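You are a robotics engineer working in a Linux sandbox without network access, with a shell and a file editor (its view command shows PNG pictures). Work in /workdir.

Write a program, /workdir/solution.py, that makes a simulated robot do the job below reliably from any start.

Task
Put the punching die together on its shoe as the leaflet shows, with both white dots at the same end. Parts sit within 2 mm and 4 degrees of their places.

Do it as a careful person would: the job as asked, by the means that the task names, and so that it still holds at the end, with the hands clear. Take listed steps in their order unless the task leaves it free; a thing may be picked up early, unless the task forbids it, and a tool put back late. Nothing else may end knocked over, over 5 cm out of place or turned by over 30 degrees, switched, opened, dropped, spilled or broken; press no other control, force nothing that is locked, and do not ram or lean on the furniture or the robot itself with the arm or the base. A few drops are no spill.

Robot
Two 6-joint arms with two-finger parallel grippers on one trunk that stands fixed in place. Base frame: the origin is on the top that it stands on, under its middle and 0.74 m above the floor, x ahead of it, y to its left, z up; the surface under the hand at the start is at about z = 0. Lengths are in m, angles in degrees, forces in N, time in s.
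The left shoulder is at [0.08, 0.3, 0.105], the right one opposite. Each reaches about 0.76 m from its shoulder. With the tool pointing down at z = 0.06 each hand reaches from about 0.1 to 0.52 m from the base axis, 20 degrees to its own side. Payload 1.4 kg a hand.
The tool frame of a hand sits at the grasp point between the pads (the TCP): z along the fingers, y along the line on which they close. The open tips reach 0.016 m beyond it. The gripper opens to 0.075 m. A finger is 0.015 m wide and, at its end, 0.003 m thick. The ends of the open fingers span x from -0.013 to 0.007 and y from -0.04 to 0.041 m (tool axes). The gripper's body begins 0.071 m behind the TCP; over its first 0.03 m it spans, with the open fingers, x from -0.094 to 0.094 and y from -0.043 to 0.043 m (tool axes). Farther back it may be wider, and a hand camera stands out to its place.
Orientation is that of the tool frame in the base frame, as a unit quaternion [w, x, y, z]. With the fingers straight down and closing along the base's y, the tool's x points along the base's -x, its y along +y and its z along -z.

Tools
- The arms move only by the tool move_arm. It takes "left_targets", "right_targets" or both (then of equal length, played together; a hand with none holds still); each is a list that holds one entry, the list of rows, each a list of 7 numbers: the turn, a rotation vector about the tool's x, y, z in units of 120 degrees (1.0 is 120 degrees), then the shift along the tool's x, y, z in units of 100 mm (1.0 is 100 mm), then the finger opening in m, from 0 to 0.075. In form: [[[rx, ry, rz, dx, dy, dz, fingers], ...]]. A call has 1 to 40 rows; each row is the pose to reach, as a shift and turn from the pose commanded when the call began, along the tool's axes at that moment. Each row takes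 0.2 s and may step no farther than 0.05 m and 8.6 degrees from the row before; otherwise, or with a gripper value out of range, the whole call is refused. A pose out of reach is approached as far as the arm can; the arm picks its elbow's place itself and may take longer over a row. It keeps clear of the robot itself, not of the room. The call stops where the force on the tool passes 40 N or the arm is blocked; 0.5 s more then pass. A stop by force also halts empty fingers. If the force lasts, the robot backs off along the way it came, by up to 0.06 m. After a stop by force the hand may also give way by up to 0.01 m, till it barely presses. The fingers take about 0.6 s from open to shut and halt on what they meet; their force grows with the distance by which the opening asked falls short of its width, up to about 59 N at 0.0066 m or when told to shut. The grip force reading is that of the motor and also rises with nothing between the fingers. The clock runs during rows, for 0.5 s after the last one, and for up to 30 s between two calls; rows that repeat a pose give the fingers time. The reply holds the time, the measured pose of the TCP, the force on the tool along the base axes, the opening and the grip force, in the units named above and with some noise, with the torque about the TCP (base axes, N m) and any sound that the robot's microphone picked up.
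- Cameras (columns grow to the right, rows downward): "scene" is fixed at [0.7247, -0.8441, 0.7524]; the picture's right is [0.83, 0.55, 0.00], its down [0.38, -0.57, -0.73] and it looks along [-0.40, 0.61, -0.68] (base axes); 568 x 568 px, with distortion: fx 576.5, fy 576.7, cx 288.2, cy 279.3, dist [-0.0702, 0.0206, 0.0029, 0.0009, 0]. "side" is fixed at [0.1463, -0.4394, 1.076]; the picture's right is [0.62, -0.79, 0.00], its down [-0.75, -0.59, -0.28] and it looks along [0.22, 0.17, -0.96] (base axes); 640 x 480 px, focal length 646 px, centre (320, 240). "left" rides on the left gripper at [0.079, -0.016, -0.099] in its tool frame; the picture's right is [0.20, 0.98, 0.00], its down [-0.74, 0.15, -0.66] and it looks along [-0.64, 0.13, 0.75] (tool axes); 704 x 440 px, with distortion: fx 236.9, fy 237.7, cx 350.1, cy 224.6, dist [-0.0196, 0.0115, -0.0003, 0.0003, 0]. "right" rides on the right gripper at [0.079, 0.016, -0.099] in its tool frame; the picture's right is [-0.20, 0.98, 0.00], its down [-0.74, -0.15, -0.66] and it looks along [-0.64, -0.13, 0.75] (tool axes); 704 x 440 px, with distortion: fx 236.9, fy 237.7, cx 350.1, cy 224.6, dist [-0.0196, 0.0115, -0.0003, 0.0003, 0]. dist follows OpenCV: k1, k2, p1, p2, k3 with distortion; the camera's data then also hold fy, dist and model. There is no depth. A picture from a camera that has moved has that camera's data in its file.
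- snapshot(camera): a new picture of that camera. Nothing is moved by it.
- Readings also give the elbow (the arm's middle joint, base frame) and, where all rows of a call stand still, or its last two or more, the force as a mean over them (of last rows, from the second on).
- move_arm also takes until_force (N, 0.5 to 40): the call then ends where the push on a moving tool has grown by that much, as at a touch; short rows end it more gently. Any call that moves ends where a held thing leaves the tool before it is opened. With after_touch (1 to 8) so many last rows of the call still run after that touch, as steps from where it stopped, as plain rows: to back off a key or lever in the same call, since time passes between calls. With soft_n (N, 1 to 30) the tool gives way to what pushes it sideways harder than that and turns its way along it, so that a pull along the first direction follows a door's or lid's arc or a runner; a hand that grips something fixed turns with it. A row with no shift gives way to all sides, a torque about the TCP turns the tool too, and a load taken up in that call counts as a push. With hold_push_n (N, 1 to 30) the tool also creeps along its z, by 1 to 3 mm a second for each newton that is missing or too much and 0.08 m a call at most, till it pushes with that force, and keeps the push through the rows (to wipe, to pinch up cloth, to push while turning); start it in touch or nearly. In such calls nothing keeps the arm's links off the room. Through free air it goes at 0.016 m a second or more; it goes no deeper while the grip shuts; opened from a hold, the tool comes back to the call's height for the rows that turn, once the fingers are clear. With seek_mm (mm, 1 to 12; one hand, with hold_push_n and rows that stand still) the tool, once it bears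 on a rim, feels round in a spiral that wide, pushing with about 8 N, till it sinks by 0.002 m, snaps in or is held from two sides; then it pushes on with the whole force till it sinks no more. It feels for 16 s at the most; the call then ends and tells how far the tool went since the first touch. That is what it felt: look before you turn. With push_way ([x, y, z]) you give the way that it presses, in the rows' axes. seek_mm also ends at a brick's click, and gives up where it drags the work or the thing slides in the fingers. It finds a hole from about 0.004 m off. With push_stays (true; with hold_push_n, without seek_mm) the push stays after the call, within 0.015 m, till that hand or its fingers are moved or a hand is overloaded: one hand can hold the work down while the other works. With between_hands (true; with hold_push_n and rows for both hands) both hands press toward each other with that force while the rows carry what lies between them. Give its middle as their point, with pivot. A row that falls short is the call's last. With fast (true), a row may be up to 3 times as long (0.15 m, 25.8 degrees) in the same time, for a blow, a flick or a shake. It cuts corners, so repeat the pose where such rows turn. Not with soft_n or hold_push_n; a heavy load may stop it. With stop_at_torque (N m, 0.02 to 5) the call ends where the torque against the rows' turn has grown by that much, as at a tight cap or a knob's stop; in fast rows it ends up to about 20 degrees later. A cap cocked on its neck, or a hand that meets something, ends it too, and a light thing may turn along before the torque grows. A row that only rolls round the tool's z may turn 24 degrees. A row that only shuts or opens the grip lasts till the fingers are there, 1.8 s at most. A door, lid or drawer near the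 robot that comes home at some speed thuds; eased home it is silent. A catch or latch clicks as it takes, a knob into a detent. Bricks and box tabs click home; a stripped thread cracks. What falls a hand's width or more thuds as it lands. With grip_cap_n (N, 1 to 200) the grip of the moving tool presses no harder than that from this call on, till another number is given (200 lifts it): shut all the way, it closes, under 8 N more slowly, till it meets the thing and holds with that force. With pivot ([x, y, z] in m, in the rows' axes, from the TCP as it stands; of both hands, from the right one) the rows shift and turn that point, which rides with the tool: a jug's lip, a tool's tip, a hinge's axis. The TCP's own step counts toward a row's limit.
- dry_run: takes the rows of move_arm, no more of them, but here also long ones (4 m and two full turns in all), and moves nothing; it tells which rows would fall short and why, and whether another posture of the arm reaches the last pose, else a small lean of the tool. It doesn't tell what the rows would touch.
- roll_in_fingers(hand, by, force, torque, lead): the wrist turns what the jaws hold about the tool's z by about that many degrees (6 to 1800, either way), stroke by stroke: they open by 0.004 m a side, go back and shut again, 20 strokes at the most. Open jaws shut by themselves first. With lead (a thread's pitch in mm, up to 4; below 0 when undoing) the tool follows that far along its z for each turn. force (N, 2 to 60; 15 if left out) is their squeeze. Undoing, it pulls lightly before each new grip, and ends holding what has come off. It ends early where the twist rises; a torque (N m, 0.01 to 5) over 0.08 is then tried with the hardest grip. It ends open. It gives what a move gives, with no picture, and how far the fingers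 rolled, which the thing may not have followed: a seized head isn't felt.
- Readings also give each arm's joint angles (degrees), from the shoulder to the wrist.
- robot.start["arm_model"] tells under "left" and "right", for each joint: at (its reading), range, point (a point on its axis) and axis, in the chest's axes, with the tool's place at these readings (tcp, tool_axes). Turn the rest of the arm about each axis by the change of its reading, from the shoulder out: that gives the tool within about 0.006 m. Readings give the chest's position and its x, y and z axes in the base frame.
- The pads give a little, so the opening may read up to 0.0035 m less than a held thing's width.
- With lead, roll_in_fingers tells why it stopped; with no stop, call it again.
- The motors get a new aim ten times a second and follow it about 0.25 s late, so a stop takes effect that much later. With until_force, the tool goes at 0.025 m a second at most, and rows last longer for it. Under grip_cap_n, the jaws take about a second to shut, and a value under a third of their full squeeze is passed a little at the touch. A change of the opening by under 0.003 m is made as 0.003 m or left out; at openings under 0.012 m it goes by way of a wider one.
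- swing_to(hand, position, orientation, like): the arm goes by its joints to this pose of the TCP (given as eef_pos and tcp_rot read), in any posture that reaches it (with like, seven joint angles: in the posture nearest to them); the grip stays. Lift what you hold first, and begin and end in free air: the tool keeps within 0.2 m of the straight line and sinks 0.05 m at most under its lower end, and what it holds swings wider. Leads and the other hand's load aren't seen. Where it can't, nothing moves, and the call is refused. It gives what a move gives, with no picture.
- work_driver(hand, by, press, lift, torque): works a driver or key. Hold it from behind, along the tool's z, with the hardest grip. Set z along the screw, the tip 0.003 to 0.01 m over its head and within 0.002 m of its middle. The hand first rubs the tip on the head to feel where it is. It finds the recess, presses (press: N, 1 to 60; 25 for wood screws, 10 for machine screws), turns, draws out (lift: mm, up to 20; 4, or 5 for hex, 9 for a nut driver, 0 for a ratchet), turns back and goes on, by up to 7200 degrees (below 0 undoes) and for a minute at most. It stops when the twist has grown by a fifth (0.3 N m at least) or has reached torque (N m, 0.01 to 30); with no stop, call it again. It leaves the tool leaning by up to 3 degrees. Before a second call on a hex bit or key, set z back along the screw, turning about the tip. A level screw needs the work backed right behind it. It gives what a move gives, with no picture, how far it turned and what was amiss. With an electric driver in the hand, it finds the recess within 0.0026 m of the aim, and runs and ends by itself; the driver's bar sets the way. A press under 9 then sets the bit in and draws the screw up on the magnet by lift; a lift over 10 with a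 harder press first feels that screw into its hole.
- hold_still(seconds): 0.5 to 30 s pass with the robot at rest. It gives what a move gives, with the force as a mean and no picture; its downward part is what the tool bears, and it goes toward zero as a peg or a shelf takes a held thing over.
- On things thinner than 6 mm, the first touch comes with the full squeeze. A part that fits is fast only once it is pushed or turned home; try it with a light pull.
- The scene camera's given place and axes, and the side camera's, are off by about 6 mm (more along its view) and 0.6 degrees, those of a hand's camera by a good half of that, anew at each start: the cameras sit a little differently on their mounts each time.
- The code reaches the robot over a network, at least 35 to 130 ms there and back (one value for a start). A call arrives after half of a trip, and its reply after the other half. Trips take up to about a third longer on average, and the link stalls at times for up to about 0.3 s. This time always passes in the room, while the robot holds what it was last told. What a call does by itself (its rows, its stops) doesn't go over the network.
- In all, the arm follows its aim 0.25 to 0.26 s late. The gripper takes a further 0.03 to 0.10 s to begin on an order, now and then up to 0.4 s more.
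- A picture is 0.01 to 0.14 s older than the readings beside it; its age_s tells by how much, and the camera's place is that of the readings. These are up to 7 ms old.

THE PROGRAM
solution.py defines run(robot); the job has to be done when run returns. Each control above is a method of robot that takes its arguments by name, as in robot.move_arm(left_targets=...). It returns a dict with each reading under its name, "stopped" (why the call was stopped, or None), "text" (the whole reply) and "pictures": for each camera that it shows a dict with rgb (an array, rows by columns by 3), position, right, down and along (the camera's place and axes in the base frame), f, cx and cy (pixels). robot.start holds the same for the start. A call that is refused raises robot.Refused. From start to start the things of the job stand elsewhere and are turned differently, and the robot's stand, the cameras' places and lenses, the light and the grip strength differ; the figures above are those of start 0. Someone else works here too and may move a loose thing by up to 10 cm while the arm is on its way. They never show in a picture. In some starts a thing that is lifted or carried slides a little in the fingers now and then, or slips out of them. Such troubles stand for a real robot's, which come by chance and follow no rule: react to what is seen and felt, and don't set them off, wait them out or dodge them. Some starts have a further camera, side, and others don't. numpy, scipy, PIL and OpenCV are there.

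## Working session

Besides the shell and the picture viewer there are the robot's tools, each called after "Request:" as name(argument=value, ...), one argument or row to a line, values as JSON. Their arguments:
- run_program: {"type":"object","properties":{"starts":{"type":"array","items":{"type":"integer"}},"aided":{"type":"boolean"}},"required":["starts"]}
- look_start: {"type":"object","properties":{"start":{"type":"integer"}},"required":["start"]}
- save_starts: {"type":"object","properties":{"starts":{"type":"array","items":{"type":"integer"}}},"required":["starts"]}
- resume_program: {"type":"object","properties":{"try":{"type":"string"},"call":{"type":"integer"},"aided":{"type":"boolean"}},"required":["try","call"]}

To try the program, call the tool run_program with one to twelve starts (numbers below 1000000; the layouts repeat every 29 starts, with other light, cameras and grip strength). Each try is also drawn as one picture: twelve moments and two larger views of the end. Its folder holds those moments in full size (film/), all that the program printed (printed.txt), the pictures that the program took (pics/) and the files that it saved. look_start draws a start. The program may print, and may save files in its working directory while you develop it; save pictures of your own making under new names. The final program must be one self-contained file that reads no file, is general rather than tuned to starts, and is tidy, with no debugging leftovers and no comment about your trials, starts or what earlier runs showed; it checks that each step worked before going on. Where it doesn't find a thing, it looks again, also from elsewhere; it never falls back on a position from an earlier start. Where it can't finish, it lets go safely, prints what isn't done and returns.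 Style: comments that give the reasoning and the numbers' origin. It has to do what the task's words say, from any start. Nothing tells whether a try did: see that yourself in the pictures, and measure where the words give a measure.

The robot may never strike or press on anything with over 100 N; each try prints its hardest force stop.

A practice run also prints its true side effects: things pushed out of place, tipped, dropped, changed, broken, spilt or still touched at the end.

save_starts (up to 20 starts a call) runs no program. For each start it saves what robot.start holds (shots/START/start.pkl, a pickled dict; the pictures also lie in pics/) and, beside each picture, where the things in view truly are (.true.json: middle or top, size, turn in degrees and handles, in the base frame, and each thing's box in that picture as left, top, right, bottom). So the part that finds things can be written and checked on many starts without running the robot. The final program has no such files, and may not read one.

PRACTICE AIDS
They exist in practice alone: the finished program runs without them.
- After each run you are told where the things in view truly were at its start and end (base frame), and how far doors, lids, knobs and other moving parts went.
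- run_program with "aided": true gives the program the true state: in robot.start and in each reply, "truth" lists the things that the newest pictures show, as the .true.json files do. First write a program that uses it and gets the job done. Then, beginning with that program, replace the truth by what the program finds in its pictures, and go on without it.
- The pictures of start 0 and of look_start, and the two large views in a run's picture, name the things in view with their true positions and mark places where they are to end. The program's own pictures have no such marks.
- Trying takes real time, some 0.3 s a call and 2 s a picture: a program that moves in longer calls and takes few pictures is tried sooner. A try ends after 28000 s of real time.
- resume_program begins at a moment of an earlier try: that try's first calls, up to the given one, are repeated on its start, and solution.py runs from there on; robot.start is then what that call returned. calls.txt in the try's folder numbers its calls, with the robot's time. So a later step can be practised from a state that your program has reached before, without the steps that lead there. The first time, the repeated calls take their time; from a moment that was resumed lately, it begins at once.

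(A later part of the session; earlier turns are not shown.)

```bash
cd /workdir && cat src/40_arm*
```

```text
# ---------------------------------------------------------------------------
# One arm: what its readings mean, and how to bring it where it should be.
# ---------------------------------------------------------------------------

class Trouble(Exception):
    """A step did not go as planned; the message says what was seen or felt."""


class Hopeless(Exception):
    """The job cannot be finished."""


# Friction holds each joint back like a dead band, of these half-widths in the readings of a reversal.
PLAY = np.array([0.06, 0.22, 0.17, 0.5, 0.3, 0.4]) * DEG
SCATTER = np.array([0.3, 0.6, 1.1, 0.8, 0.5, 0.5]) * DEG  # how far the same move differs from one time to the next
STIFFNESS = np.array([430, 430, 430, 15, 15, 15])  # N m per radian by which a joint's command is ahead of its reading
FLEX = MM / 6  # per newton, the links bend by this much more than the readings tell
HARDEST_PUSH = 32  # N, as read: a push fit takes up to 25, friction up to 6, and at 40 the robot stops
RUN_UP = np.array([0.25, 0.4, 0.7, 0.6, 0.4, 0.5]) * DEG  # a turn that surely takes up a joint's play
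WRIST_LAG = np.array([0, 0, 0, 0.6, 0.6, 0.6])  # in rows: the wrist settles about 0.12 s later than the arm
# Joint ranges less 3 degrees, by which a command may run ahead. The elbow is straight at 14 degrees.
LOWEST = np.array([-140, -85, 22, -85, -85, -115]) * DEG
HIGHEST = np.array([140, 115, 170, 85.5, 85, 115]) * DEG
FOLDED = np.array([0, -15, 82, 81, 0, 0]) * DEG  # the hand is 0.27 m up and within 0.29 m of its base
PAD = np.array([2, 0, 12]) * MM  # a point near the fingertip that has pad all round it
# An arm's errors: six joint offsets, the sag of joints 2 to 4 under a unit of gravity_loads, and the turn
# and shift of its camera's mount and of its base. Spreads and usual values are as calibrations give them.
OFFSETS, SAG, MOUNT, BASE = slice(0, 6), slice(6, 9), slice(9, 15), slice(15, 21)
ERROR_SPREAD = np.r_[np.array([0.5, 1, 1, 3, 3, 3, 0.3, 0.3, 0.4, 0.4, 0.4, 0.4]) * DEG, np.array([4, 4, 7]) * MM,
                     np.array([0.3, 0.7, 0.1]) * DEG, np.array([8, 5, 3]) * MM]
USUAL_ERRORS = np.r_[np.zeros(6), np.array([0.25, 0.15, 0.95]) * DEG, np.zeros(7), -0.8 * DEG, np.zeros(4)]
ROW_SHIFT, ROW_TURN = 0.046, 8 * DEG  # a row may step 0.05 m and 8.6 degrees
TRAVEL_STEP = 0.035


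def gravity_loads(q):
    """The arm's own weight on joints 2 to 4, roughly in proportion to the links' masses."""
    wrist = 0.5 * np.sin(q[..., 1] + q[..., 2] + q[..., 3])
    elbow = wrist + np.sin(q[..., 1] + q[..., 2] - ELBOW_BEND)
    zero = np.zeros_like(wrist)
    return np.stack([zero, elbow + 1.2 * np.sin(q[..., 1]), elbow, wrist, zero, zero], -1)


def joint_errors(q, errors):
    """True minus read joint angles."""
    return errors[OFFSETS] + gravity_loads(q) * np.r_[0, errors[SAG], 0, 0]


def base_error(hand, errors):
    return shift(arm_base(hand)) @ twist(errors[BASE]) @ shift(-arm_base(hand))


def true_tool(hand, q, errors):
    return base_error(hand, errors) @ forward(hand, q + joint_errors(q, errors))


def pose_from_axes(axes, position):
    pose = shift(np.array(position, float))
    pose[:3, :3] = Rotation.from_matrix(np.transpose(axes)).as_matrix()
    return pose


def given_camera_pose(data):
    return pose_from_axes([data["right"], data["down"], data["along"]], data["position"])


class Arm:
    def __init__(self, robot, hand):
        self.robot, self.hand = robot, hand
        model = robot.start["arm_model"][hand]
        tool = pose_from_axes(model["tool_axes"], np.add(model["tcp"], [0, 0, arm_base(hand)[2]]))
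        self.given_mount = inverse(tool) @ given_camera_pose(robot.start["pictures"][hand])
        self.errors = USUAL_ERRORS.copy()
        self.local = np.eye(4)  # what the latest picture shows beyond these errors
        self.q = joints_for(hand, tool)
        self.aim = self.q.copy()  # the commanded pose, as joint angles
        self.goal = self.q.copy()  # the readings that this command was meant to give
        self.way = np.zeros(6)  # the sense in which each joint turned last
        self.bias = np.zeros(6)  # command minus reading, apart from friction and load
        self.opening = self.width = OPEN
        self.force = 0.0
        self.held = None  # the thing in the fingers
        self.in_hand = None  # and its pose in the tool frame
        self.parked = FOLDED - [25 * DEG * SIDE[hand], 0, 0, 0, 0, 0]  # turned away from the other arm

    @property
    def mount(self):
        return self.given_mount @ twist(self.errors[MOUNT])

    @property
    def pose(self):
        return self.pose_at(self.q)

    def pose_at(self, q):
        """Where the tool truly is at these readings."""
        return self.local @ true_tool(self.hand, q, self.errors)

    def joints_at(self, pose):
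        true = joints_for(self.hand, inverse(self.local @ base_error(self.hand, self.errors)) @ pose)
        return true - joint_errors(true - self.errors[OFFSETS], self.errors)

    def read(self, reply):
        """The position is read more finely than the joints, so they are worked out from it."""
        w, x, y, z = reply[self.hand + "_tcp_rot"]
        tool = shift(np.array(reply[self.hand + "_eef_pos"], float))
        tool[:3, :3] = Rotation.from_quat([x, y, z, w]).as_matrix()
        a, s = reply[self.hand + "_joint angles"], SIDE[self.hand]
        coarse = np.array([a[0] * s, a[1], a[3], a[4], (a[5] - 90) * s, a[6] * s]) * DEG
        have = forward(self.hand, coarse)
        miss = np.r_[untwist(tool @ inverse(have))[:3], tool[:3, 3] - have[:3, 3]]
        weight = 1 / np.repeat([0.07 * DEG, 0.08 * MM], 3)
        rows = np.vstack([jacobian(self.hand, coarse) * weight[:, None], np.eye(6) / (0.04 * DEG)])
        self.q = coarse + np.linalg.lstsq(rows, np.r_[miss * weight, np.zeros(6)], rcond=None)[0]
        self.width, self.force = reply[self.hand + "_width"], norm(reply[self.hand + "_wrist_force"])
        if self.held:
            self.held.pose = self.pose @ self.in_hand

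    def lead_for(self, q, point, force):
        """How far the command has to be ahead of the joints for a point of the tool to press straight down."""
        lever = forward(self.hand, q)[:3, :3] @ point
        return -force * np.r_[np.cross(lever, UP), UP] @ jacobian(self.hand, q) / STIFFNESS

    def rows_between(self, a, b, step, turn):
        tools = forward(self.hand, np.linspace(a, b, 9))
        moves = untwist(inverse(tools[:-1]) @ tools[1:])
        return int(max(8 * norm(moves[:, 3:]).max() / step, 8 * norm(moves[:, :3]).max() / turn) * 0.999) + 1

    def play(self, aims, **options):
        """Sends joint aims as rows; 22 rows at most turn the tool by less than half a turn."""
        aims = np.vstack([np.linspace(a, b, self.rows_between(a, b, ROW_SHIFT, ROW_TURN) + 1)[1:]
                          for a, b in zip([self.aim] + list(aims), aims)])
        for first in range(0, len(aims), 22):
            chunk = aims[first:first + 22]
            steps = untwist(inverse(forward(self.hand, self.aim)) @ forward(self.hand, chunk))
            rows = np.c_[steps[:, :3] / (120 * DEG), steps[:, 3:] / 0.1, np.full(len(chunk), self.opening)]
            try:
                reply = self.robot.move_arm(**{self.hand + "_targets": [rows.tolist()]}, **options)
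            except self.robot.Refused as refusal:
                self.goal = self.q.copy()
                raise Trouble(f"a move was refused: {refusal}") from refusal
            self.read(reply)
            if reply["stopped"]:
                # After a stop the command is the measured pose.
                self.aim, self.goal = self.q.copy(), self.q.copy()
                self.way, self.bias = np.zeros(6), np.zeros(6)
                raise Trouble(reply["stopped"])
            self.aim = chunk[-1]

    def follow(self, goals, step=TRAVEL_STEP, rest=2, free=True):
        """Goes through these readings, with each joint's command ahead by its friction, its lag and its load.

        In free air what is left over is allowed for from then on; of mere scatter, only a third.
        """
        path, ways, turning_from = [self.goal], [], self.q if free else self.goal
        for goal in goals:
            change = goal - turning_from
            self.way = np.where(abs(change) > 0.004 * DEG, np.sign(change), self.way)
            count = self.rows_between(path[-1], goal, step, 0.8 * ROW_TURN)
            shares = np.linspace(0, 1, count + 1)[1:]
            if count > 2:  # short steps at both ends keep the load from swinging
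                shares = np.r_[shares[0] / 3, shares[:-1], 1 - shares[0] / 3, 1]
            path += list(path[-1] + (goal - path[-1]) * shares[:, None])
            ways += [self.way] * len(shares)
            turning_from = goal
        self.goal = path[-1]
        path, ways = np.array(path + path[-1:] * rest), np.array(ways + ways[-1:] * rest)
        aims = path[1:] + self.bias + PLAY * ways + WRIST_LAG * np.gradient(path, axis=0)[1:]
        if self.held:
            middle = apply(self.in_hand, self.held.kind.height / 2 * UP)
            aims -= [self.lead_for(q, middle, self.held.kind.weight) for q in path[1:]]
        self.play(aims)
        if free:
            miss = self.goal - self.q
            self.bias = np.clip(self.bias + miss - 0.65 * np.clip(miss, -SCATTER, SCATTER), -6 * DEG, 6 * DEG)

    def reach(self, poses, partly=False):
        """The readings for these poses; with partly, for as many of them as come before the first one out of reach."""
        goals = self.joints_at(poses)
        good = ((goals > LOWEST - 2 * DEG) & (goals < HIGHEST + 2 * DEG)).all(-1)
        if partly:
            return goals[np.cumprod(good) > 0]
        if not good.all():
            raise Trouble(f"out of the {self.hand} arm's reach")
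        return goals

    def glide(self, pose, step=0.012, rest=2, free=True, partly=False):
        """Goes straight to a pose close by, by that step a row."""
        start = self.pose_at(self.goal)
        move = untwist(inverse(start) @ pose)
        shares = np.linspace(0, 1, int(norm(move[3:]) / step) + 2)[1:]
        goals = self.reach(start @ twist(shares[:, None] * move), partly)
        if len(goals):
            self.follow(goals, 2 * step, rest, free)
        trace("steer", self, pose, free)

    def come_down(self, pose, height=6 * MM):
        """Reaches a pose from above, with every joint already turning as it will on the way farther down.

        Small corrections drown in the joints' play. Made again from above, the same way repeats to a millimetre.
        """
        goal, above, below = self.reach(shift(np.outer([0, height, -3 * MM], UP)) @ pose)
        way = np.where(below < goal, -1, 1)
        start = goal - way * np.maximum((goal - above) * way, RUN_UP)
        self.follow([start, start, (start + 2 * goal) / 3, goal], 0.012, rest=3)
        trace("down", self, pose, True)

    def press(self, point, force):
        """Presses straight down with a point of the tool; gives that point's height.

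        A command that merely lies deeper would not do: the soft wrist gives way, and the push turns sideways.
        """
        aim = self.q + self.bias + self.lead_for(self.q, point, force)
        self.play([(self.aim + aim) / 2, aim, aim, aim])
        self.goal = self.q.copy()
        trace("press", self, point, force)
        return apply(self.pose, point)[2] + force * FLEX

    def relax(self):
        """Takes all force off what the tool touches, so that nothing springs away when the fingers open."""
        for _ in range(2):
            self.press(PAD, -1)

    def press_home(self, point, height):
        """Presses no harder than it takes to keep the point going, until it has stopped at that height."""
        force, before = 14, np.inf
        for _ in range(20):
            now = self.press(point, force)
            if now < height - 3 * MM:  # there is nothing under it
                break
            if now > before - MM:
                if now < height + 0.5 * MM or self.force > HARDEST_PUSH or force > 1.4 * HARDEST_PUSH:
                    break
                force += 4
            before = now
        self.press(point, force / 2)
        self.relax()

    def set_opening(self, opening, squeeze=200):
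        """The squeeze (N) is the fingers' full one unless it is given."""
        self.opening = float(np.clip(opening, 0, OPEN))
        self.play([self.aim] * (4 if squeeze == 200 else 7), grip_cap_n=squeeze)
```

```bash
cd /workdir && sed -n 1,340p src/80_job.py
```

```text
# ---------------------------------------------------------------------------
# The job.
# ---------------------------------------------------------------------------

# Postures of the right arm from which its camera sees its half of the bench; the turned wrists are for the calibration.
SURVEY = np.array([(0, -20, 110, 80, 0, 0), (65, -15, 82, 81, 0, 0), (80, -19, 95, 83, -30, 75), (45, -19, 95, 83, -30, 75),
                   (5, -19, 95, 83, -30, 75), (10, -19, 95, 83, 30, -75), (50, -19, 95, 83, 30, -75),
                   (35, -15, 82, 81, 0, 0), (5, -15, 82, 81, 0, 0), (-25, -15, 82, 81, 0, 0)]) * DEG
PARTS = [step[0] for step in STEPS]
# The edge support of a thing that is where it is thought to be is mostly over CLEAR. Of nothing it is about 0.1,
# and of the same thing in another posture it can be anything in between.
THERE, CLEAR = 0.23, 0.42
SPARE_ROUNDS = 36  # carries and fresh tries beyond one for each part
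# The buttons are push fits. At these openings both fingertips stand on their tops.
TAMPING = {SMALL_BUTTON: 11 * MM, LARGE_BUTTON: 17 * MM}


class Missing(Trouble):
    def __init__(self, thing):
        super().__init__(f"the {thing.kind.name} is not where it was")
        self.thing = thing


def level(pose, z):
    return standing(*pose[:2, 3], yaw_of(pose), z)


def holds(arm, kind):
    """The pads give, so a part reads up to 3.5 mm thinner than it is."""
    return -4.5 < arm.width / MM - GRIPS[kind][0] < 2


def confirm(thing, support):
    """A weak match will do only once the thing has been looked for from other sides and found there again."""
    if support < (THERE if thing.doubted else CLEAR):
        raise Missing(thing)


class Job:
    def __init__(self, robot):
        self.robot = robot
        self.arms = [Arm(robot, hand) for hand in SIDE]
        self.calibration = Calibration(self.arms)
        self.bench = Bench(self.arms)
        self.shoe, self.seats = None, []
        self.arm = self.arms[0]  # the one at work
        self.lost = []  # things that have to be looked for
        self.bumps = 0  # how often an arm was stopped on what should have been a free way
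        self.carry = None  # the carry that may be taken up again with what is in the fingers
        self.way_out = None  # while its fingers are among the parts, the pose to which it can go straight back

    # Seeing

    def snapshot(self, arm):
        return Picture(arm, self.robot.snapshot(camera=arm.hand)["pictures"][arm.hand])

    def look(self):
        """A picture whose pose is tied to all earlier ones by the grain that they share."""
        picture = self.snapshot(self.arm)
        self.calibration.add(picture, 0.02, 5)
        self.calibration.solve((4, 1.5, 0.6, 0.6))
        if self.arm.held:
            self.arm.held.pose = picture.tool @ self.arm.in_hand
        trace("look", self, picture)
        return picture

    def survey(self):
        for arm in self.arms:
            arm.follow([SURVEY[0]])
        for arm in self.arms:
            s, pictures = SIDE[arm.hand], []
            for posture in SURVEY:
                arm.follow([posture * [s, 1, 1, 1, s, s]], rest=3)
                pictures.append(self.snapshot(arm))
                self.calibration.add(pictures[-1], 0.08)
            self.calibration.tips += [(pictures[0],) + tip for tip in fingertip_pixels(pictures)]
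        self.calibration.solve((20, 10, 5, 2, 1, 0.6, 0.6, 0.6))
        self.calibration.pin()
        sweep = Sweep(list(self.calibration.pictures), BENCH_LOW, BENCH_HIGH)
        for _ in range(2):  # a thing that another one half hides is made out once that other one is known
            self.bench.things += sweep.find(self.unseen(), self.bench.things)
        self.bench.map_clutter(sweep)
        trace("survey", self)

    def unseen(self):
        wanted = collections.Counter([LEAFLET, SHOE, RACK] + PARTS)
        return list((wanted - collections.Counter(thing.kind for thing in self.bench.things)).elements())

    def take_stock(self):
        """Whatever was hidden from the survey is looked for at once, or the arms might knock it over."""
        for kind in self.unseen():
            if kind not in (LEAFLET, RACK):
                tallest = max(self.bench.things, key=lambda thing: (thing.kind is PILLAR, thing.kind.height))
                self.search(kind, tallest.middle[:2], 0.13)
        self.shoe = next(thing for thing in self.bench.things if thing.kind is SHOE)
        self.seats = [Seat(self.shoe, *step) for step in STEPS]

    def views_of(self, spot, height):
        """Pictures of the bench round a spot from both sides, with hand and load kept over that height."""
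        arm = self.arm
        base = arm_base(arm.hand)[:2]
        heading, radius = np.arctan2(*(spot - base)[::-1]), np.clip(norm(spot - base) - 0.07, 0.2, 0.52)
        pictures = []
        for side in (-1, 1):
            turn = heading + side * 0.06 / radius
            place = base + radius * np.array([np.cos(turn), np.sin(turn)])
            tools = [tool_pose([*place, z], heading - side * 15 * DEG, pitch * DEG) for z in (0.12, 0.16, 0.2, 0.25) for pitch in (10, 25, 35)]
            postures = np.array([q for q in arm.joints_at(np.array(tools)) if within_range(q)] + [np.r_[turn, FOLDED[1:]]])
            centres, radii = robot_balls(arm, postures, OPEN, arm.held is not None)
            good = ((centres[..., 2] - radii).min(-1) > height) & (self.bench.room(arm, postures, OPEN, arm.held is not None) > 0.015)
            if good.any():
                self.travel(arm.pose_at(postures[good.argmax()]))
                if not arm.held and arm.opening < OPEN:
                    arm.set_opening(OPEN)
                pictures.append(self.look())
        return pictures

    def lodged_things(self, kind, pictures):
        """Things of that kind which the pictures may show on the way down to an empty seat, each with its score."""
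        for seat in self.seats:
            if seat.kind is kind and not seat.thing:
                thing = Thing(kind, seat.pose)
                views = clear_views(pictures, thing, self.bench.things, 3)
                for picture in views:
                    thing = Thing(kind, self.along_guide(seat, thing, picture)[1])
                    fit = Fit([thing], views, spread_of(0.7, 1, 0 if kind.round else 0.2, 1), self.bench.things, reaches=(2.5, 1.5))
                    thing.pose = fit.move @ thing.pose
                    if seat.has_entered(thing):
                        yield score_of(fit, 0.6 if fit.support > CLEAR else 0.25), thing

    def search(self, kind, spot, height, ruled_out=()):
        """Looks for a thing round the likeliest spot, and then all over the bench."""
        spots = np.array(list(itertools.product((0.22, 0.45), np.linspace(-0.55, 0.55, 6))))
        spots = [spot] + sorted(spots, key=lambda other: norm(other - spot))
        others = self.bench.things + [thing for thing in self.bench.fixed if thing.kind is not WALL]
        pictures, best, visited = [], (0, None), []
        while spots and best[0] < 1.5 * SURE:
            spot = spots.pop(0)
            visited.append(spot)
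            if not self.arm.held:
                self.arm = min(self.arms, key=lambda arm: norm(spot - arm_base(arm.hand)[:2]) - 0.1 * (arm is self.arm))
            pictures = pictures[-4:] + self.views_of(spot, height)
            reach = 0.2 + kind.radius
            found = [*Sweep(pictures, spot - reach, spot + reach).anyhow(kind, others), *self.lodged_things(kind, pictures)]
            trace("search", kind, spot, found)
            for score, thing in found:
                within_reach = min(norm(thing.middle - arm_base(arm.hand)) for arm in self.arms) < 0.8
                if score > best[0] and within_reach and all(norm(thing.middle - place) > 0.01 for place in ruled_out):
                    best = score, thing
            # A doubtful find is looked at from close by before the search goes on.
            if best[0] > 0.75 * SURE and norm(np.array(visited) - best[1].middle[:2]).min() > 0.04:
                spots.insert(0, best[1].middle[:2])
        if best[0] < SURE:
            raise Hopeless(f"the {kind.name} cannot be found")
        self.bench.things.append(best[1])
        return best[1]

    def find_again(self, thing):
        """Finds a thing that has been moved or has fallen. What has been fitted to the shoe moves with it."""
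        group = self.assembly if thing is self.shoe else [thing]
        self.bench.things = [other for other in self.bench.things if other not in group]
        height = max(part.kind.height + part.pose[2, 3] for part in group) if thing is self.shoe else thing.kind.height
        found = self.search(thing.kind, thing.middle[:2], height + 0.03, [thing.middle] * (thing.doubted > 2))
        thing.doubted = thing.doubted + 1 if norm(found.middle - thing.middle) < 0.01 else 0
        move = found.pose @ inverse(thing.pose)
        self.bench.things[-1:] = group
        for part in group:
            part.pose = move @ part.pose

    @property
    def assembly(self):
        return [self.shoe] + [seat.thing for seat in self.seats if seat.thing]

    def loose(self, kind):
        return [thing for thing in self.bench.things if thing.kind is kind and thing not in self.assembly]

    @staticmethod
    def correct(picture, error):
        arm = picture.arm
        picture.pose, arm.local = error @ picture.pose, error @ arm.local
        if arm.held:
            arm.held.pose = error @ arm.held.pose

    def measure_loose(self, thing, picture, gripped=False):
        """What seems to lift a thing is the camera's error, which is larger in a view too flat to show the grain."""
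        height, yaw = 0.7 if picture.own.any() else 3, 3 * thing.directed
        if gripped:
            thing.pose = shift(-apply(inverse(picture.tool), thing.middle)[1] * picture.tool[:3, 1] * [1, 1, 0]) @ thing.pose
        fit = Fit([thing], [picture], spread_of(4, height, yaw), self.bench.things, thing.ground, search=14)
        if gripped:  # the jaws have centred it and hardly moved it otherwise, unless the picture clearly says so
            near = Fit([thing], [picture], spread_of(1, height, yaw), self.bench.things, thing.ground)
            fit = fit if fit.evidence > near.evidence + 8 else near
        trace("fit", "loose", thing, fit)
        confirm(thing, fit.support)
        error = shift(-fit.x[5] * UP)
        thing.pose = error @ fit.move @ thing.pose
        self.correct(picture, error)

    def measure_assembly(self, picture, search=0):
        """The shoe lies flat on the bench, so what seems to lift or tilt it is the camera's error as well."""
        things = self.assembly
        fit = Fit(things, [picture], spread_of(3 if search else 1, 0.5, 1, 0.12), self.bench.things, search=search)
        trace("fit", "assembly", self.shoe, fit)
        if fit.support < THERE:
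            raise Missing(self.shoe)
        shoe = level(fit.move @ self.shoe.pose, 0)
        self.correct(picture, shoe @ inverse(fit.move @ self.shoe.pose))
        move = shoe @ inverse(self.shoe.pose)
        for thing in things:
            thing.pose = move @ thing.pose

    def measure_held(self, picture, before_push=None):
        """The pads fix a part across the jaws; it can only slide and swing between them.

        A push may swing it a little, which is followed from the picture before that push. Otherwise
        it is looked for afresh. Steel mirrors what is round it, so some of its edges are faint and a wrong
        pose may fit a few points better: the less likely a move, the more points it has to win by.
        """
        arm, thing, tool = picture.arm, picture.arm.held, picture.tool
        others = [other for other in self.bench.things if other is not thing]
        anchor = standing(*apply(tool, PAD)[:2], np.arctan2(-tool[0, 1], tool[1, 1]), apply(tool, PAD)[2])
        if before_push and thing.kind.round:
            spread = [0, 2 * DEG, 0, 0.1 * MM, 0, 0.1 * MM]
            fit = Fit([thing], [picture], spread, others, anchor, reaches=(2, 1.5), earlier=before_push)
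            trace("fit", "swung", thing, fit)
            if fit.support > 0.55:  # it is 0.6 and more where the edges could be followed
                thing.pose = fit.move @ thing.pose
                arm.in_hand = inverse(tool) @ thing.pose
                return
        sight = unit((apply(inverse(anchor), apply(thing.pose, thing.kind.height * UP))
                     - apply(inverse(anchor), picture.eye)) * [1, 0, 1])
        slides = (np.arange(-10, 11, 2.5)[:, None, None] * sight
                  + np.arange(-10, 10.1, 0.5)[:, None] * np.cross(sight, [0, 1, 0])).reshape(-1, 3) * MM
        slides, swings = shift(slides[norm(slides) < 10 * MM]), spin(1, np.arange(-14, 14.1, 0.5) * DEG)
        drops = shift(np.outer(np.arange(-over_fingertips(thing.kind), 10 * MM, 0.4 * MM), UP))
        yaw, tried = 0 if thing.kind.round else 0.7 * DEG, []
        # The margin, the moves, and what they leave open: swing (degrees), forward and up (mm).
        for margin, moves, (swing, forward, up) in (
                (0, np.eye(4)[None], (0.3, 0.4, 0.5)), (12 if before_push else 4, drops, (0.3, 0.7, 2)),
                (12, slides, (0.5, 2, 2)), (10 if before_push else 14, swings, (1, 0.5, 0.5)),
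                (22, slides[:, None] @ swings[::2], (0.5, 2, 2))):
            pose = best_move(thing, (anchor @ moves @ inverse(anchor)).reshape(-1, 4, 4), picture, others)
            spread = [0.3 * DEG, swing * DEG, yaw, forward * MM, 0.2 * MM, up * MM]
            fit = Fit([Thing(thing.kind, pose)], [picture], spread, others, anchor, reaches=(2.5, 1.5))
            tried.append((fit.evidence - margin, fit.move @ pose, fit))
        best = max(tried, key=lambda one: one[0])
        trace("inhand", thing, anchor, tried, best)
        thing.pose, arm.in_hand = best[1], inverse(tool) @ best[1]

    def guide_of(self, seat, kind):
        """The seat of the fitted part that has this entrance, if that part has any play on the shoe."""
        return next((other for other in self.seats if other.kind is kind and kind is not PILLAR and other.thing), None)

    def measure_all(self, seat, guide, search=0, pushed=False):
        earlier, picture = self.calibration.pictures[-1], self.look()
        self.measure_held(picture, earlier if pushed else None)
        self.measure_assembly(picture, search)
        owner = self.guide_of(seat, guide)
        if owner:
            fit = Fit([owner.thing], [picture], spread_of(0.4, 0.1, 0 if guide.round else 0.2), self.bench.things, reaches=(2.5, 1.5))
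            trace("fit", "guide", owner.thing, fit)
            if guide.round and fit.support < THERE and fit.count > 30:
                raise Missing(owner.thing)
            owner.thing.pose = fit.move @ owner.thing.pose

    def in_line(self, seat, guide, height):
        """The part's pose with its foot at that height, in line with the part that guides it."""
        owner = self.guide_of(seat, guide)
        pose = shift((height - seat.floor) * UP) @ seat.pose
        return level(owner.thing.pose @ inverse(owner.pose) @ pose if owner else pose, height)

    def along_guide(self, seat, thing, picture):
        """The edge support and the pose of the best fit between the seat and its entrance."""
        spread = spread_of(0.6 if thing.kind in PUNCHES else 0.3, 3, 0 if thing.kind.round else 0.2, 0.5)
        poses = [self.in_line(seat, seat.guide, z) for z in np.arange(seat.floor, seat.entry + 4 * MM, 4 * MM)]
        best = best_fit(thing, poses[:1], picture, spread, self.bench.things)
        if best[0] > 1.4 * CLEAR:
            return best
        best = best_fit(thing, poses, picture, spread, self.bench.things)
        if thing.kind.squat and seat.guide is not PILLAR:  # it may lean on the entrance's rim
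            on_rim = [self.in_line(seat, seat.guide, seat.entry - 1.5 * MM)]
            leaning = best_fit(thing, on_rim, picture, spread_of(1, 1.5, 0, 5), self.bench.things, reaches=(6, 4, 2.5, 1.5))
            if leaning[0] > best[0] + 0.12:
                return leaning
        return best

    def measure_seated(self, seat, thing):
        """Finds the part at its seat or over it. Springs and punches stand loose, so they are checked on as well."""
        picture = self.look()
        self.measure_assembly(picture)
        support, pose = self.along_guide(seat, thing, picture)
        trace("note", "proud", round((pose[2, 3] - seat.floor) / MM, 1), "lean", round(lean_of(pose) / DEG, 1), "support", round(support, 2))
        entered = seat.has_entered(Thing(thing.kind, pose))
        if entered and support > THERE:
            thing.pose = pose
        for other in self.assembly:
            if other.kind.round and other.pose[2, 3] > 30 * MM and not other.doubted and thing.kind is not TOP_PLATE:
                fit = Fit([other], [picture], spread_of(0.7, 0.5, 0, 1), self.bench.things, reaches=(2.5, 1.5))
                trace("fit", "earlier", other, fit)
                if fit.count > 30 and fit.support < THERE:
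                    self.lost.append(other)
        confirm(thing, support * entered)

    # Moving

    def park(self, arm):
        if abs(arm.q - arm.parked).max() > 4 * DEG:
            arm.follow(self.bench.way_to(arm, arm.parked))

    def travel(self, tool):
        for other in self.arms:
            if other is not self.arm:
                self.park(other)
        goal = self.arm.reach(tool)
        way = self.bench.way_to(self.arm, goal)
        try:
            self.arm.follow(way, rest=4)
        except Trouble as error:
            if "left the tool" not in str(error):
                self.bumps += 1
                if self.bumps > 3:
                    raise Hopeless(f"the arms keep meeting something that they cannot see ({error})") from error
            raise
        trace("travel", self.arm, goal)

    def back_out(self, step=0.008):
        if self.way_out is not None:
            self.arm.glide(self.way_out, step, partly=True)
            self.way_out = None

    def hover_over(self, thing, carry, opening):
        self.arm = carry.arm
        self.arm.opening = opening
        self.travel(hovering(thing.pose @ carry.taken, thing.kind))
        self.measure_loose(thing, self.look())
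        self.way_out = hovering(thing.pose @ carry.taken, thing.kind)

    def reach_for(self, thing, grasp):
        """From the way out, brings the open fingers down round a thing."""
        arm, tool = self.arm, thing.pose @ grasp
```

```bash
cd /workdir && sed -n 341,670p src/80_job.py
```

```text
        away = (self.way_out - tool)[:3, 3]
        arm.come_down(shift(0.7 * away) @ tool, 0.3 * away[2])
        arm.glide(shift(unit(away) * 5 * MM) @ tool, 0.008)
        arm.glide(tool, 0.003, free=False)

    def close_on(self, thing, grasp):
        self.reach_for(thing, grasp)
        self.arm.set_opening(0)
        trace("note", f"width {self.arm.width / MM:.1f} of {GRIPS[thing.kind][0]:.1f}")
        if not holds(self.arm, thing.kind):
            raise Missing(thing)

    def take(self, thing, carry):
        arm, kind = carry.arm, thing.kind
        self.hover_over(thing, carry, GRIPS[kind][0] * MM + TAKE_ROOM)
        thing.missed.append(carry.index[:2])
        self.close_on(thing, carry.taken)
        thing.missed.clear()
        picture = self.look()
        thing.doubted = 1  # the fingers have felt it, so a weak match will do
        self.measure_loose(thing, picture, gripped=True)
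        if kind is PILLAR:
            self.way_out = shift(OUT_OF_RACK * UP) @ thing.pose @ carry.taken
        thing.pose, thing.doubted = thing.pose @ carry.taken @ inverse(carry.left), 0
        arm.held, arm.in_hand, self.carry = thing, inverse(picture.tool) @ thing.pose, carry
        trace("held", arm, carry)
        self.back_out(0.006)

    def drag(self, thing, drag):
        arm, planned = drag.arm, thing.pose
        self.hover_over(thing, drag, drag.opening)
        self.reach_for(thing, drag.taken)
        if thing.kind.round:
            # A stretched arm places its fingers poorly, and a hard pinch beside the middle would shoot the part away.
            thing.doubted = max(thing.doubted, 1)
            self.measure_loose(thing, self.look())
            arm.glide(thing.pose @ drag.taken, 0.002, free=False)
            arm.set_opening(0, squeeze=15)
        else:
            # Leaning fingers would climb a plate's edge, so they are kept down on the bench.
            arm.glide(shift(-3 * MM * UP) @ thing.pose @ drag.taken, 0.002, free=False)
            arm.press(PAD, 6)
            arm.set_opening(0)
        trace("note", f"width {arm.width / MM:.1f} of {GRIPS[thing.kind][0]:.1f}")
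        trace("look", self, self.snapshot(arm))
        self.lost.append(thing)  # it may turn in so loose a grasp
        if arm.width > 4 * MM:  # the thinnest thing, a punch's shank, reads 6 to 8 mm
            tools = drag.moves @ planned @ drag.taken
            arm.follow(arm.reach(tools), 0.01, free=False)
            thing.pose, self.way_out = drag.moves[-1] @ planned, hovering(tools[-1], thing.kind)
        arm.set_opening(drag.opening)
        self.back_out()

    def let_go(self):
        arm, kind = self.arm, self.arm.held.kind
        arm.held = self.carry = None
        arm.set_opening(GRIPS[kind][0] * MM + RELEASE_ROOM)
        self.back_out()

    def lower(self, pose, step):
        """Lowers the held thing toward a pose; gives how far the readings stay over it."""
        self.arm.glide(pose @ inverse(self.arm.in_hand), step, free=False)
        return self.arm.held.pose[2, 3] - pose[2, 3]

    def set_down(self, spot):
        arm, thing = self.arm, self.arm.held
        hover = hovering(spot @ inverse(arm.in_hand), thing.kind)
        self.travel(hover)
        self.measure_held(self.look())
        self.way_out = hover
        arm.come_down(shift(5 * MM * UP) @ spot @ inverse(arm.in_hand))
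        self.lower(shift(-2 * MM * UP) @ spot, 1.5 * MM)
        arm.relax()
        thing.pose = level(thing.pose, 0)
        self.let_go()

    def push_in(self, pose, depth):
        """Lowers the held part from over an entrance; gives the offset at which it met it, and how deep it got.

        A blocked wrist gives way sideways, which would swing a slender part between the pads. So that goes by
        short steps, and no farther once it is off its way by more than the 2 mm of a free move.
        """
        thing, misses = self.arm.held, []
        for z in np.linspace(1.5 * MM, depth, 5 if thing.kind.slender else 2):
            self.lower(shift(-z * UP) @ pose, 0.7 * MM)
            misses.append((thing.pose - pose)[:3, 3] + z * UP)
            if thing.kind.slender and norm(misses[-1]) > 2.6 * MM and z - misses[-1][2] < 3.3 * MM:
                break
        trace("note", "aside", round(norm((misses[-1] - misses[0])[:2]) / MM, 1))
        return misses[0][:2], z - misses[-1][2]

    def find_way_in(self, seat, entry, guide):
        """Tries the held part at an entrance; gives whether it went in.

        The wrist is too soft to slide a part that bears on a rim, so each try begins over it. A blocked
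        try rules out the offsets within the chamfer's width of it, and the likeliest one left is next.
        """
        arm, thing, first_hold = self.arm, self.arm.held, self.arm.in_hand
        narrow = guide is not seat.guide  # a punch's hole in the stripper plate, which one try in three finds
        chamfer = (0.65 if narrow else 1) * MM
        offsets = np.moveaxis(np.indices((55, 55)) - 27, 0, -1) * 0.15 * chamfer
        # Pictures tell only half as much along the line of sight as across it.
        sight = unit((arm.pose[:3, :3] @ (PAD - arm.mount[:3, 3]))[:2])
        unlikely = (norm(offsets) / (0.5 * MM)) ** 2 - 0.75 * (offsets @ sight / (0.5 * MM)) ** 2
        belief = np.exp(-unlikely / 2) + 0.05 * np.exp(-unlikely / 12)
        for attempt in range(18 if narrow else 12):
            offset = offsets.reshape(-1, 2)[cv2.GaussianBlur(belief, (0, 0), 5).argmax()]
            arm.come_down(shift(*offset) @ self.in_line(seat, guide, entry + 5 * MM) @ inverse(arm.in_hand))
            self.measure_all(seat, guide, pushed=attempt > 0)
            if lean_of(inverse(first_hold) @ arm.in_hand) > 10 * DEG:  # the plan has no room for the hand to make up for that
                return False
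            self.way_out = self.in_line(seat, seat.guide, seat.hover) @ inverse(arm.in_hand)
            target = shift(*offset) @ self.in_line(seat, guide, entry)
            for _ in range(3):
                arm.come_down(shift(3.5 * MM * UP) @ target @ inverse(arm.in_hand))
                if norm((thing.pose - target)[:2, 3]) < 1.4 * MM:
                    break
            miss, depth = self.push_in(target, min(7 * MM, entry - seat.floor + 1.5 * MM))
            trace("note", "try", attempt, "offset", offset / MM, "tried", (offset + miss) / MM, "deep", round(depth / MM, 1))
            # Against a rim the readings still sink by 2 mm as the links bend; in doubt, a picture tells.
            if depth > 5 * MM and thing.kind.round:
                return True
            if thing.kind not in PUNCHES:
                self.measure_all(seat, guide, pushed=True)
                trace("note", "depth", (entry - apply(thing.pose, seat.feet)[:, 2]) / MM, "off", (apply(thing.pose, seat.feet) - apply(self.in_line(seat, guide, entry), seat.feet))[:, :2].ravel() / MM)
                if self.is_through(seat, entry):
                    return True
            belief *= 1 - 0.9 * np.exp(-(norm(offsets - offset - miss) / chamfer) ** 4)
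        return False

    def is_through(self, seat, entry):
        """Whether the held part's foot is past an entrance's chamfer, or nearly half way down a shallow recess."""
        return apply(self.arm.held.pose, seat.feet)[:, 2].max() < entry - min(1.8 * MM, 0.4 * (entry - seat.floor))

    def slide(self, seat, guide, height):
        """Lowers the held part along its guides; gives whether it got to that height without binding."""
        start = self.arm.held.pose[2, 3]
        heights = np.linspace(start, min(height, start), 2 + int(max(start - height, 0) / 0.015))[1:]
        return all(self.lower(self.in_line(seat, guide, z), 3 * MM) < 5 * MM for z in heights)

    def insert(self, seat, drop):
        """Brings the held part through the entrances that are still ahead of it and down to its seat, and lets go.

        A part that will not go in is taken out again: let go on a rim, it might topple.
        """
        arm, thing = self.arm, self.arm.held
        for entry, guide in seat.entrances:
            first = guide is seat.guide
            if not first and thing.pose[2, 3] > entry + 12 * MM and not self.slide(seat, seat.guide, entry + 11 * MM):
                raise Trouble(f"the {thing.kind.name} binds")
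            if not (first and self.is_through(seat, entry - MM)) and not self.find_way_in(seat, entry, guide):
                raise Trouble(f"the {thing.kind.name} does not go in")
        if thing.kind in TAMPING:
            arm.press_home(arm.in_hand[:3, 3], seat.floor)
        elif thing.kind is PILLAR:
            self.slide(seat, guide, seat.floor - 1.5 * MM)
            arm.relax()
            # Only in its hole can it have gone all the way down; if it has stopped short, a picture has to tell.
            all_the_way = thing.pose[2, 3] < seat.floor + 3 * MM
            self.measure_all(seat, guide, pushed=True)
            trace("note", "pillar", all_the_way, (thing.pose - seat.pose)[:3, 3] / MM, round(lean_of(thing.pose) / DEG, 1))
            entered = all_the_way or seat.has_entered(thing) and self.is_through(seat, entry - 4 * MM)
            if not entered or lean_of(thing.pose) > 6 * DEG:
                raise Trouble("the pillar is not in its hole")
            if not all_the_way:
                arm.press_home(arm.in_hand[:3, 3], seat.floor)
        else:
            # A part that binds is drawn back a little and looked at. One that has cocked rights itself best when let go.
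            hold = arm.in_hand
            for _ in range(3):
                if lean_of(inverse(hold) @ arm.in_hand) > 4 * DEG or self.slide(seat, guide, seat.floor + drop - 1.5 * MM):
                    break
                self.lower(self.in_line(seat, guide, thing.pose[2, 3] + 5 * MM), 2 * MM)
                self.measure_all(seat, guide, pushed=True)
            arm.relax()
        self.let_go()

    def tamp(self, seat, thing, carry):
        """Presses on a part that stands proud with the fingertips' lower corners."""
        arm = self.arm
        tool = level(thing.pose, 0) @ carry.left
        corner = max(FINGER[[0, 2]] * [1, 0, 1], key=lambda point: -apply(tool, point)[2])
        tool = shift(apply(thing.pose, thing.kind.height * UP) - apply(tool, corner)) @ tool
        arm.set_opening(TAMPING[thing.kind])
        arm.come_down(shift(4 * MM * UP) @ tool)
        arm.glide(shift(-3 * MM * UP) @ tool, 0.002, free=False)
        arm.press_home(corner, seat.floor + thing.kind.height)
        arm.glide(shift(15 * MM * UP) @ tool, 0.006)
        arm.set_opening(GRIPS[thing.kind][0] * MM + TAKE_ROOM)

    def fit(self, seat, carry):
        arm, thing = self.arm, self.arm.held
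        self.travel(level(seat.pose, seat.hover) @ inverse(arm.in_hand))
        self.measure_all(seat, seat.guide, 12)
        self.way_out = self.in_line(seat, seat.guide, seat.hover) @ inverse(arm.in_hand)
        self.insert(seat, carry.drop)
        self.is_home(seat, thing)

    def is_home(self, seat, thing):
        self.measure_seated(seat, thing)
        if seat.is_filled_by(thing):
            seat.thing, thing.doubted = thing, 0
            if seat.floor < 30 * MM:  # the shoe itself locates it, better than a picture does
                thing.pose = seat.pose
        return seat.thing is thing

    def help_down(self, seat, thing):
        """A part that has stopped short of its seat is pressed down, or taken and fitted again."""
        carry = self.bench.fitting(thing, seat)[0]
        if not np.isfinite(carry.cost):  # later parts are in the way, so the pictures of the search have to do
            if not seat.is_filled_by(thing):
                raise Hopeless(f"the {thing.kind.name} is not home and cannot be reached")
            seat.thing = thing
            return
        arm = self.arm = carry.arm
        arm.opening = GRIPS[thing.kind][0] * MM + RELEASE_ROOM
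        over = self.in_line(seat, seat.guide, max(seat.hover, thing.pose[2, 3] + over_fingertips(thing.kind) + 10 * MM)) @ carry.left
        self.travel(over)
        if self.is_home(seat, thing):
            return
        seat.helped += 1
        if seat.helped > 6:
            raise Hopeless(f"the {thing.kind.name} stays {(thing.pose[2, 3] - seat.floor) / MM:.0f} mm over its seat")
        self.way_out = over
        if thing.kind in TAMPING and thing.pose[2, 3] < seat.entry - 2.5 * MM:
            self.tamp(seat, thing, carry)
            self.back_out()
        else:
            self.close_on(thing, carry.left)
            arm.held, arm.in_hand, self.carry = thing, inverse(arm.pose) @ thing.pose, carry
            self.measure_all(seat, seat.guide)
            self.insert(seat, carry.drop)
        self.is_home(seat, thing)

    def fill(self, seat):
        """One carry toward filling the seat, or another one for the same kind of part."""
        if self.arm.held:
            # After a mishap a part is put down and taken afresh, unless it was the shoe that had been moved.
            carry, self.carry = self.carry, None
            if carry and carry.spot is None and self.arm.held.kind is seat.kind and self.bench.still_fits(carry, seat):
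                return self.fit(seat, carry)
            return self.set_down(self.bench.spot_for(self.arm))
        things = self.loose(seat.kind)
        for thing, other in itertools.product(things, self.seats):
            if other.kind is thing.kind and not other.thing and other.has_entered(thing):
                return self.help_down(other, thing)
        carry, thing = self.bench.choose(things, seat)
        trace("plan", seat, thing, carry)
        if not np.isfinite(carry.cost):
            raise Hopeless(f"there is no way to bring the {thing.kind.name} to its place")
        if isinstance(carry, Drag):
            return self.drag(thing, carry)
        self.take(thing, carry)
        return self.fit(seat, carry) if carry.spot is None else self.set_down(carry.spot)

    def recover(self, trouble):
        """Gets the hand clear, and notes what has to be looked for."""
        arm = self.arm
        if not isinstance(trouble, Missing):
            self.carry = None
        elif trouble.thing not in self.lost:
            self.lost.append(trouble.thing)
        if arm.held:
            arm.set_opening(0)
            if not holds(arm, arm.held.kind):
                self.lost.append(arm.held)
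                arm.held = None
        if not arm.held and arm.opening == 0:
            arm.set_opening(arm.width + TAKE_ROOM)
        self.back_out()

    def work(self):
        trouble = None
        for _ in range(len(STEPS) + SPARE_ROUNDS):
            try:
                if trouble:
                    self.recover(trouble)
                    trouble = None
                if not self.bench.things:
                    self.survey()
                if not self.seats:
                    self.take_stock()
                for seat in self.seats:
                    # A punch falls with its spring.
                    fallen = seat.kind in PUNCHES and not self.guide_of(seat, seat.guide)
                    if fallen and seat.thing and seat.thing not in self.lost:
                        self.lost.insert(0, seat.thing)
                    if seat.thing in self.lost:
                        seat.thing = None
                while self.lost:
                    self.find_again(self.lost[-1])
                    self.lost.pop()
                seat = next((seat for seat in self.seats if not seat.thing), None)
                if seat is None:
                    return
                trace("checkpoint", self)
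                self.fill(seat)
            except Trouble as error:
                trace("trouble", self, error)
                trouble = error
        raise Hopeless(f"too much went wrong; last of all, {trouble}")

    def leave(self):
        """Puts down what is still held and takes both hands away."""
        for _ in range(4):
            try:
                self.recover(None)
                if self.arm.held:
                    self.set_down(self.bench.spot_for(self.arm))
                for arm in self.arms:
                    self.park(arm)
                return
            except (Trouble, Hopeless) as error:
                print("While leaving:", error)


def run(robot):
    job = Job(robot)
    try:
        job.work()
    except Hopeless as reason:
        print(f"Not done: {reason}.")
        print("Still to be fitted:", ", ".join(seat.kind.name for seat in job.seats if not seat.thing) or "all parts")
    finally:
        job.leave()
```

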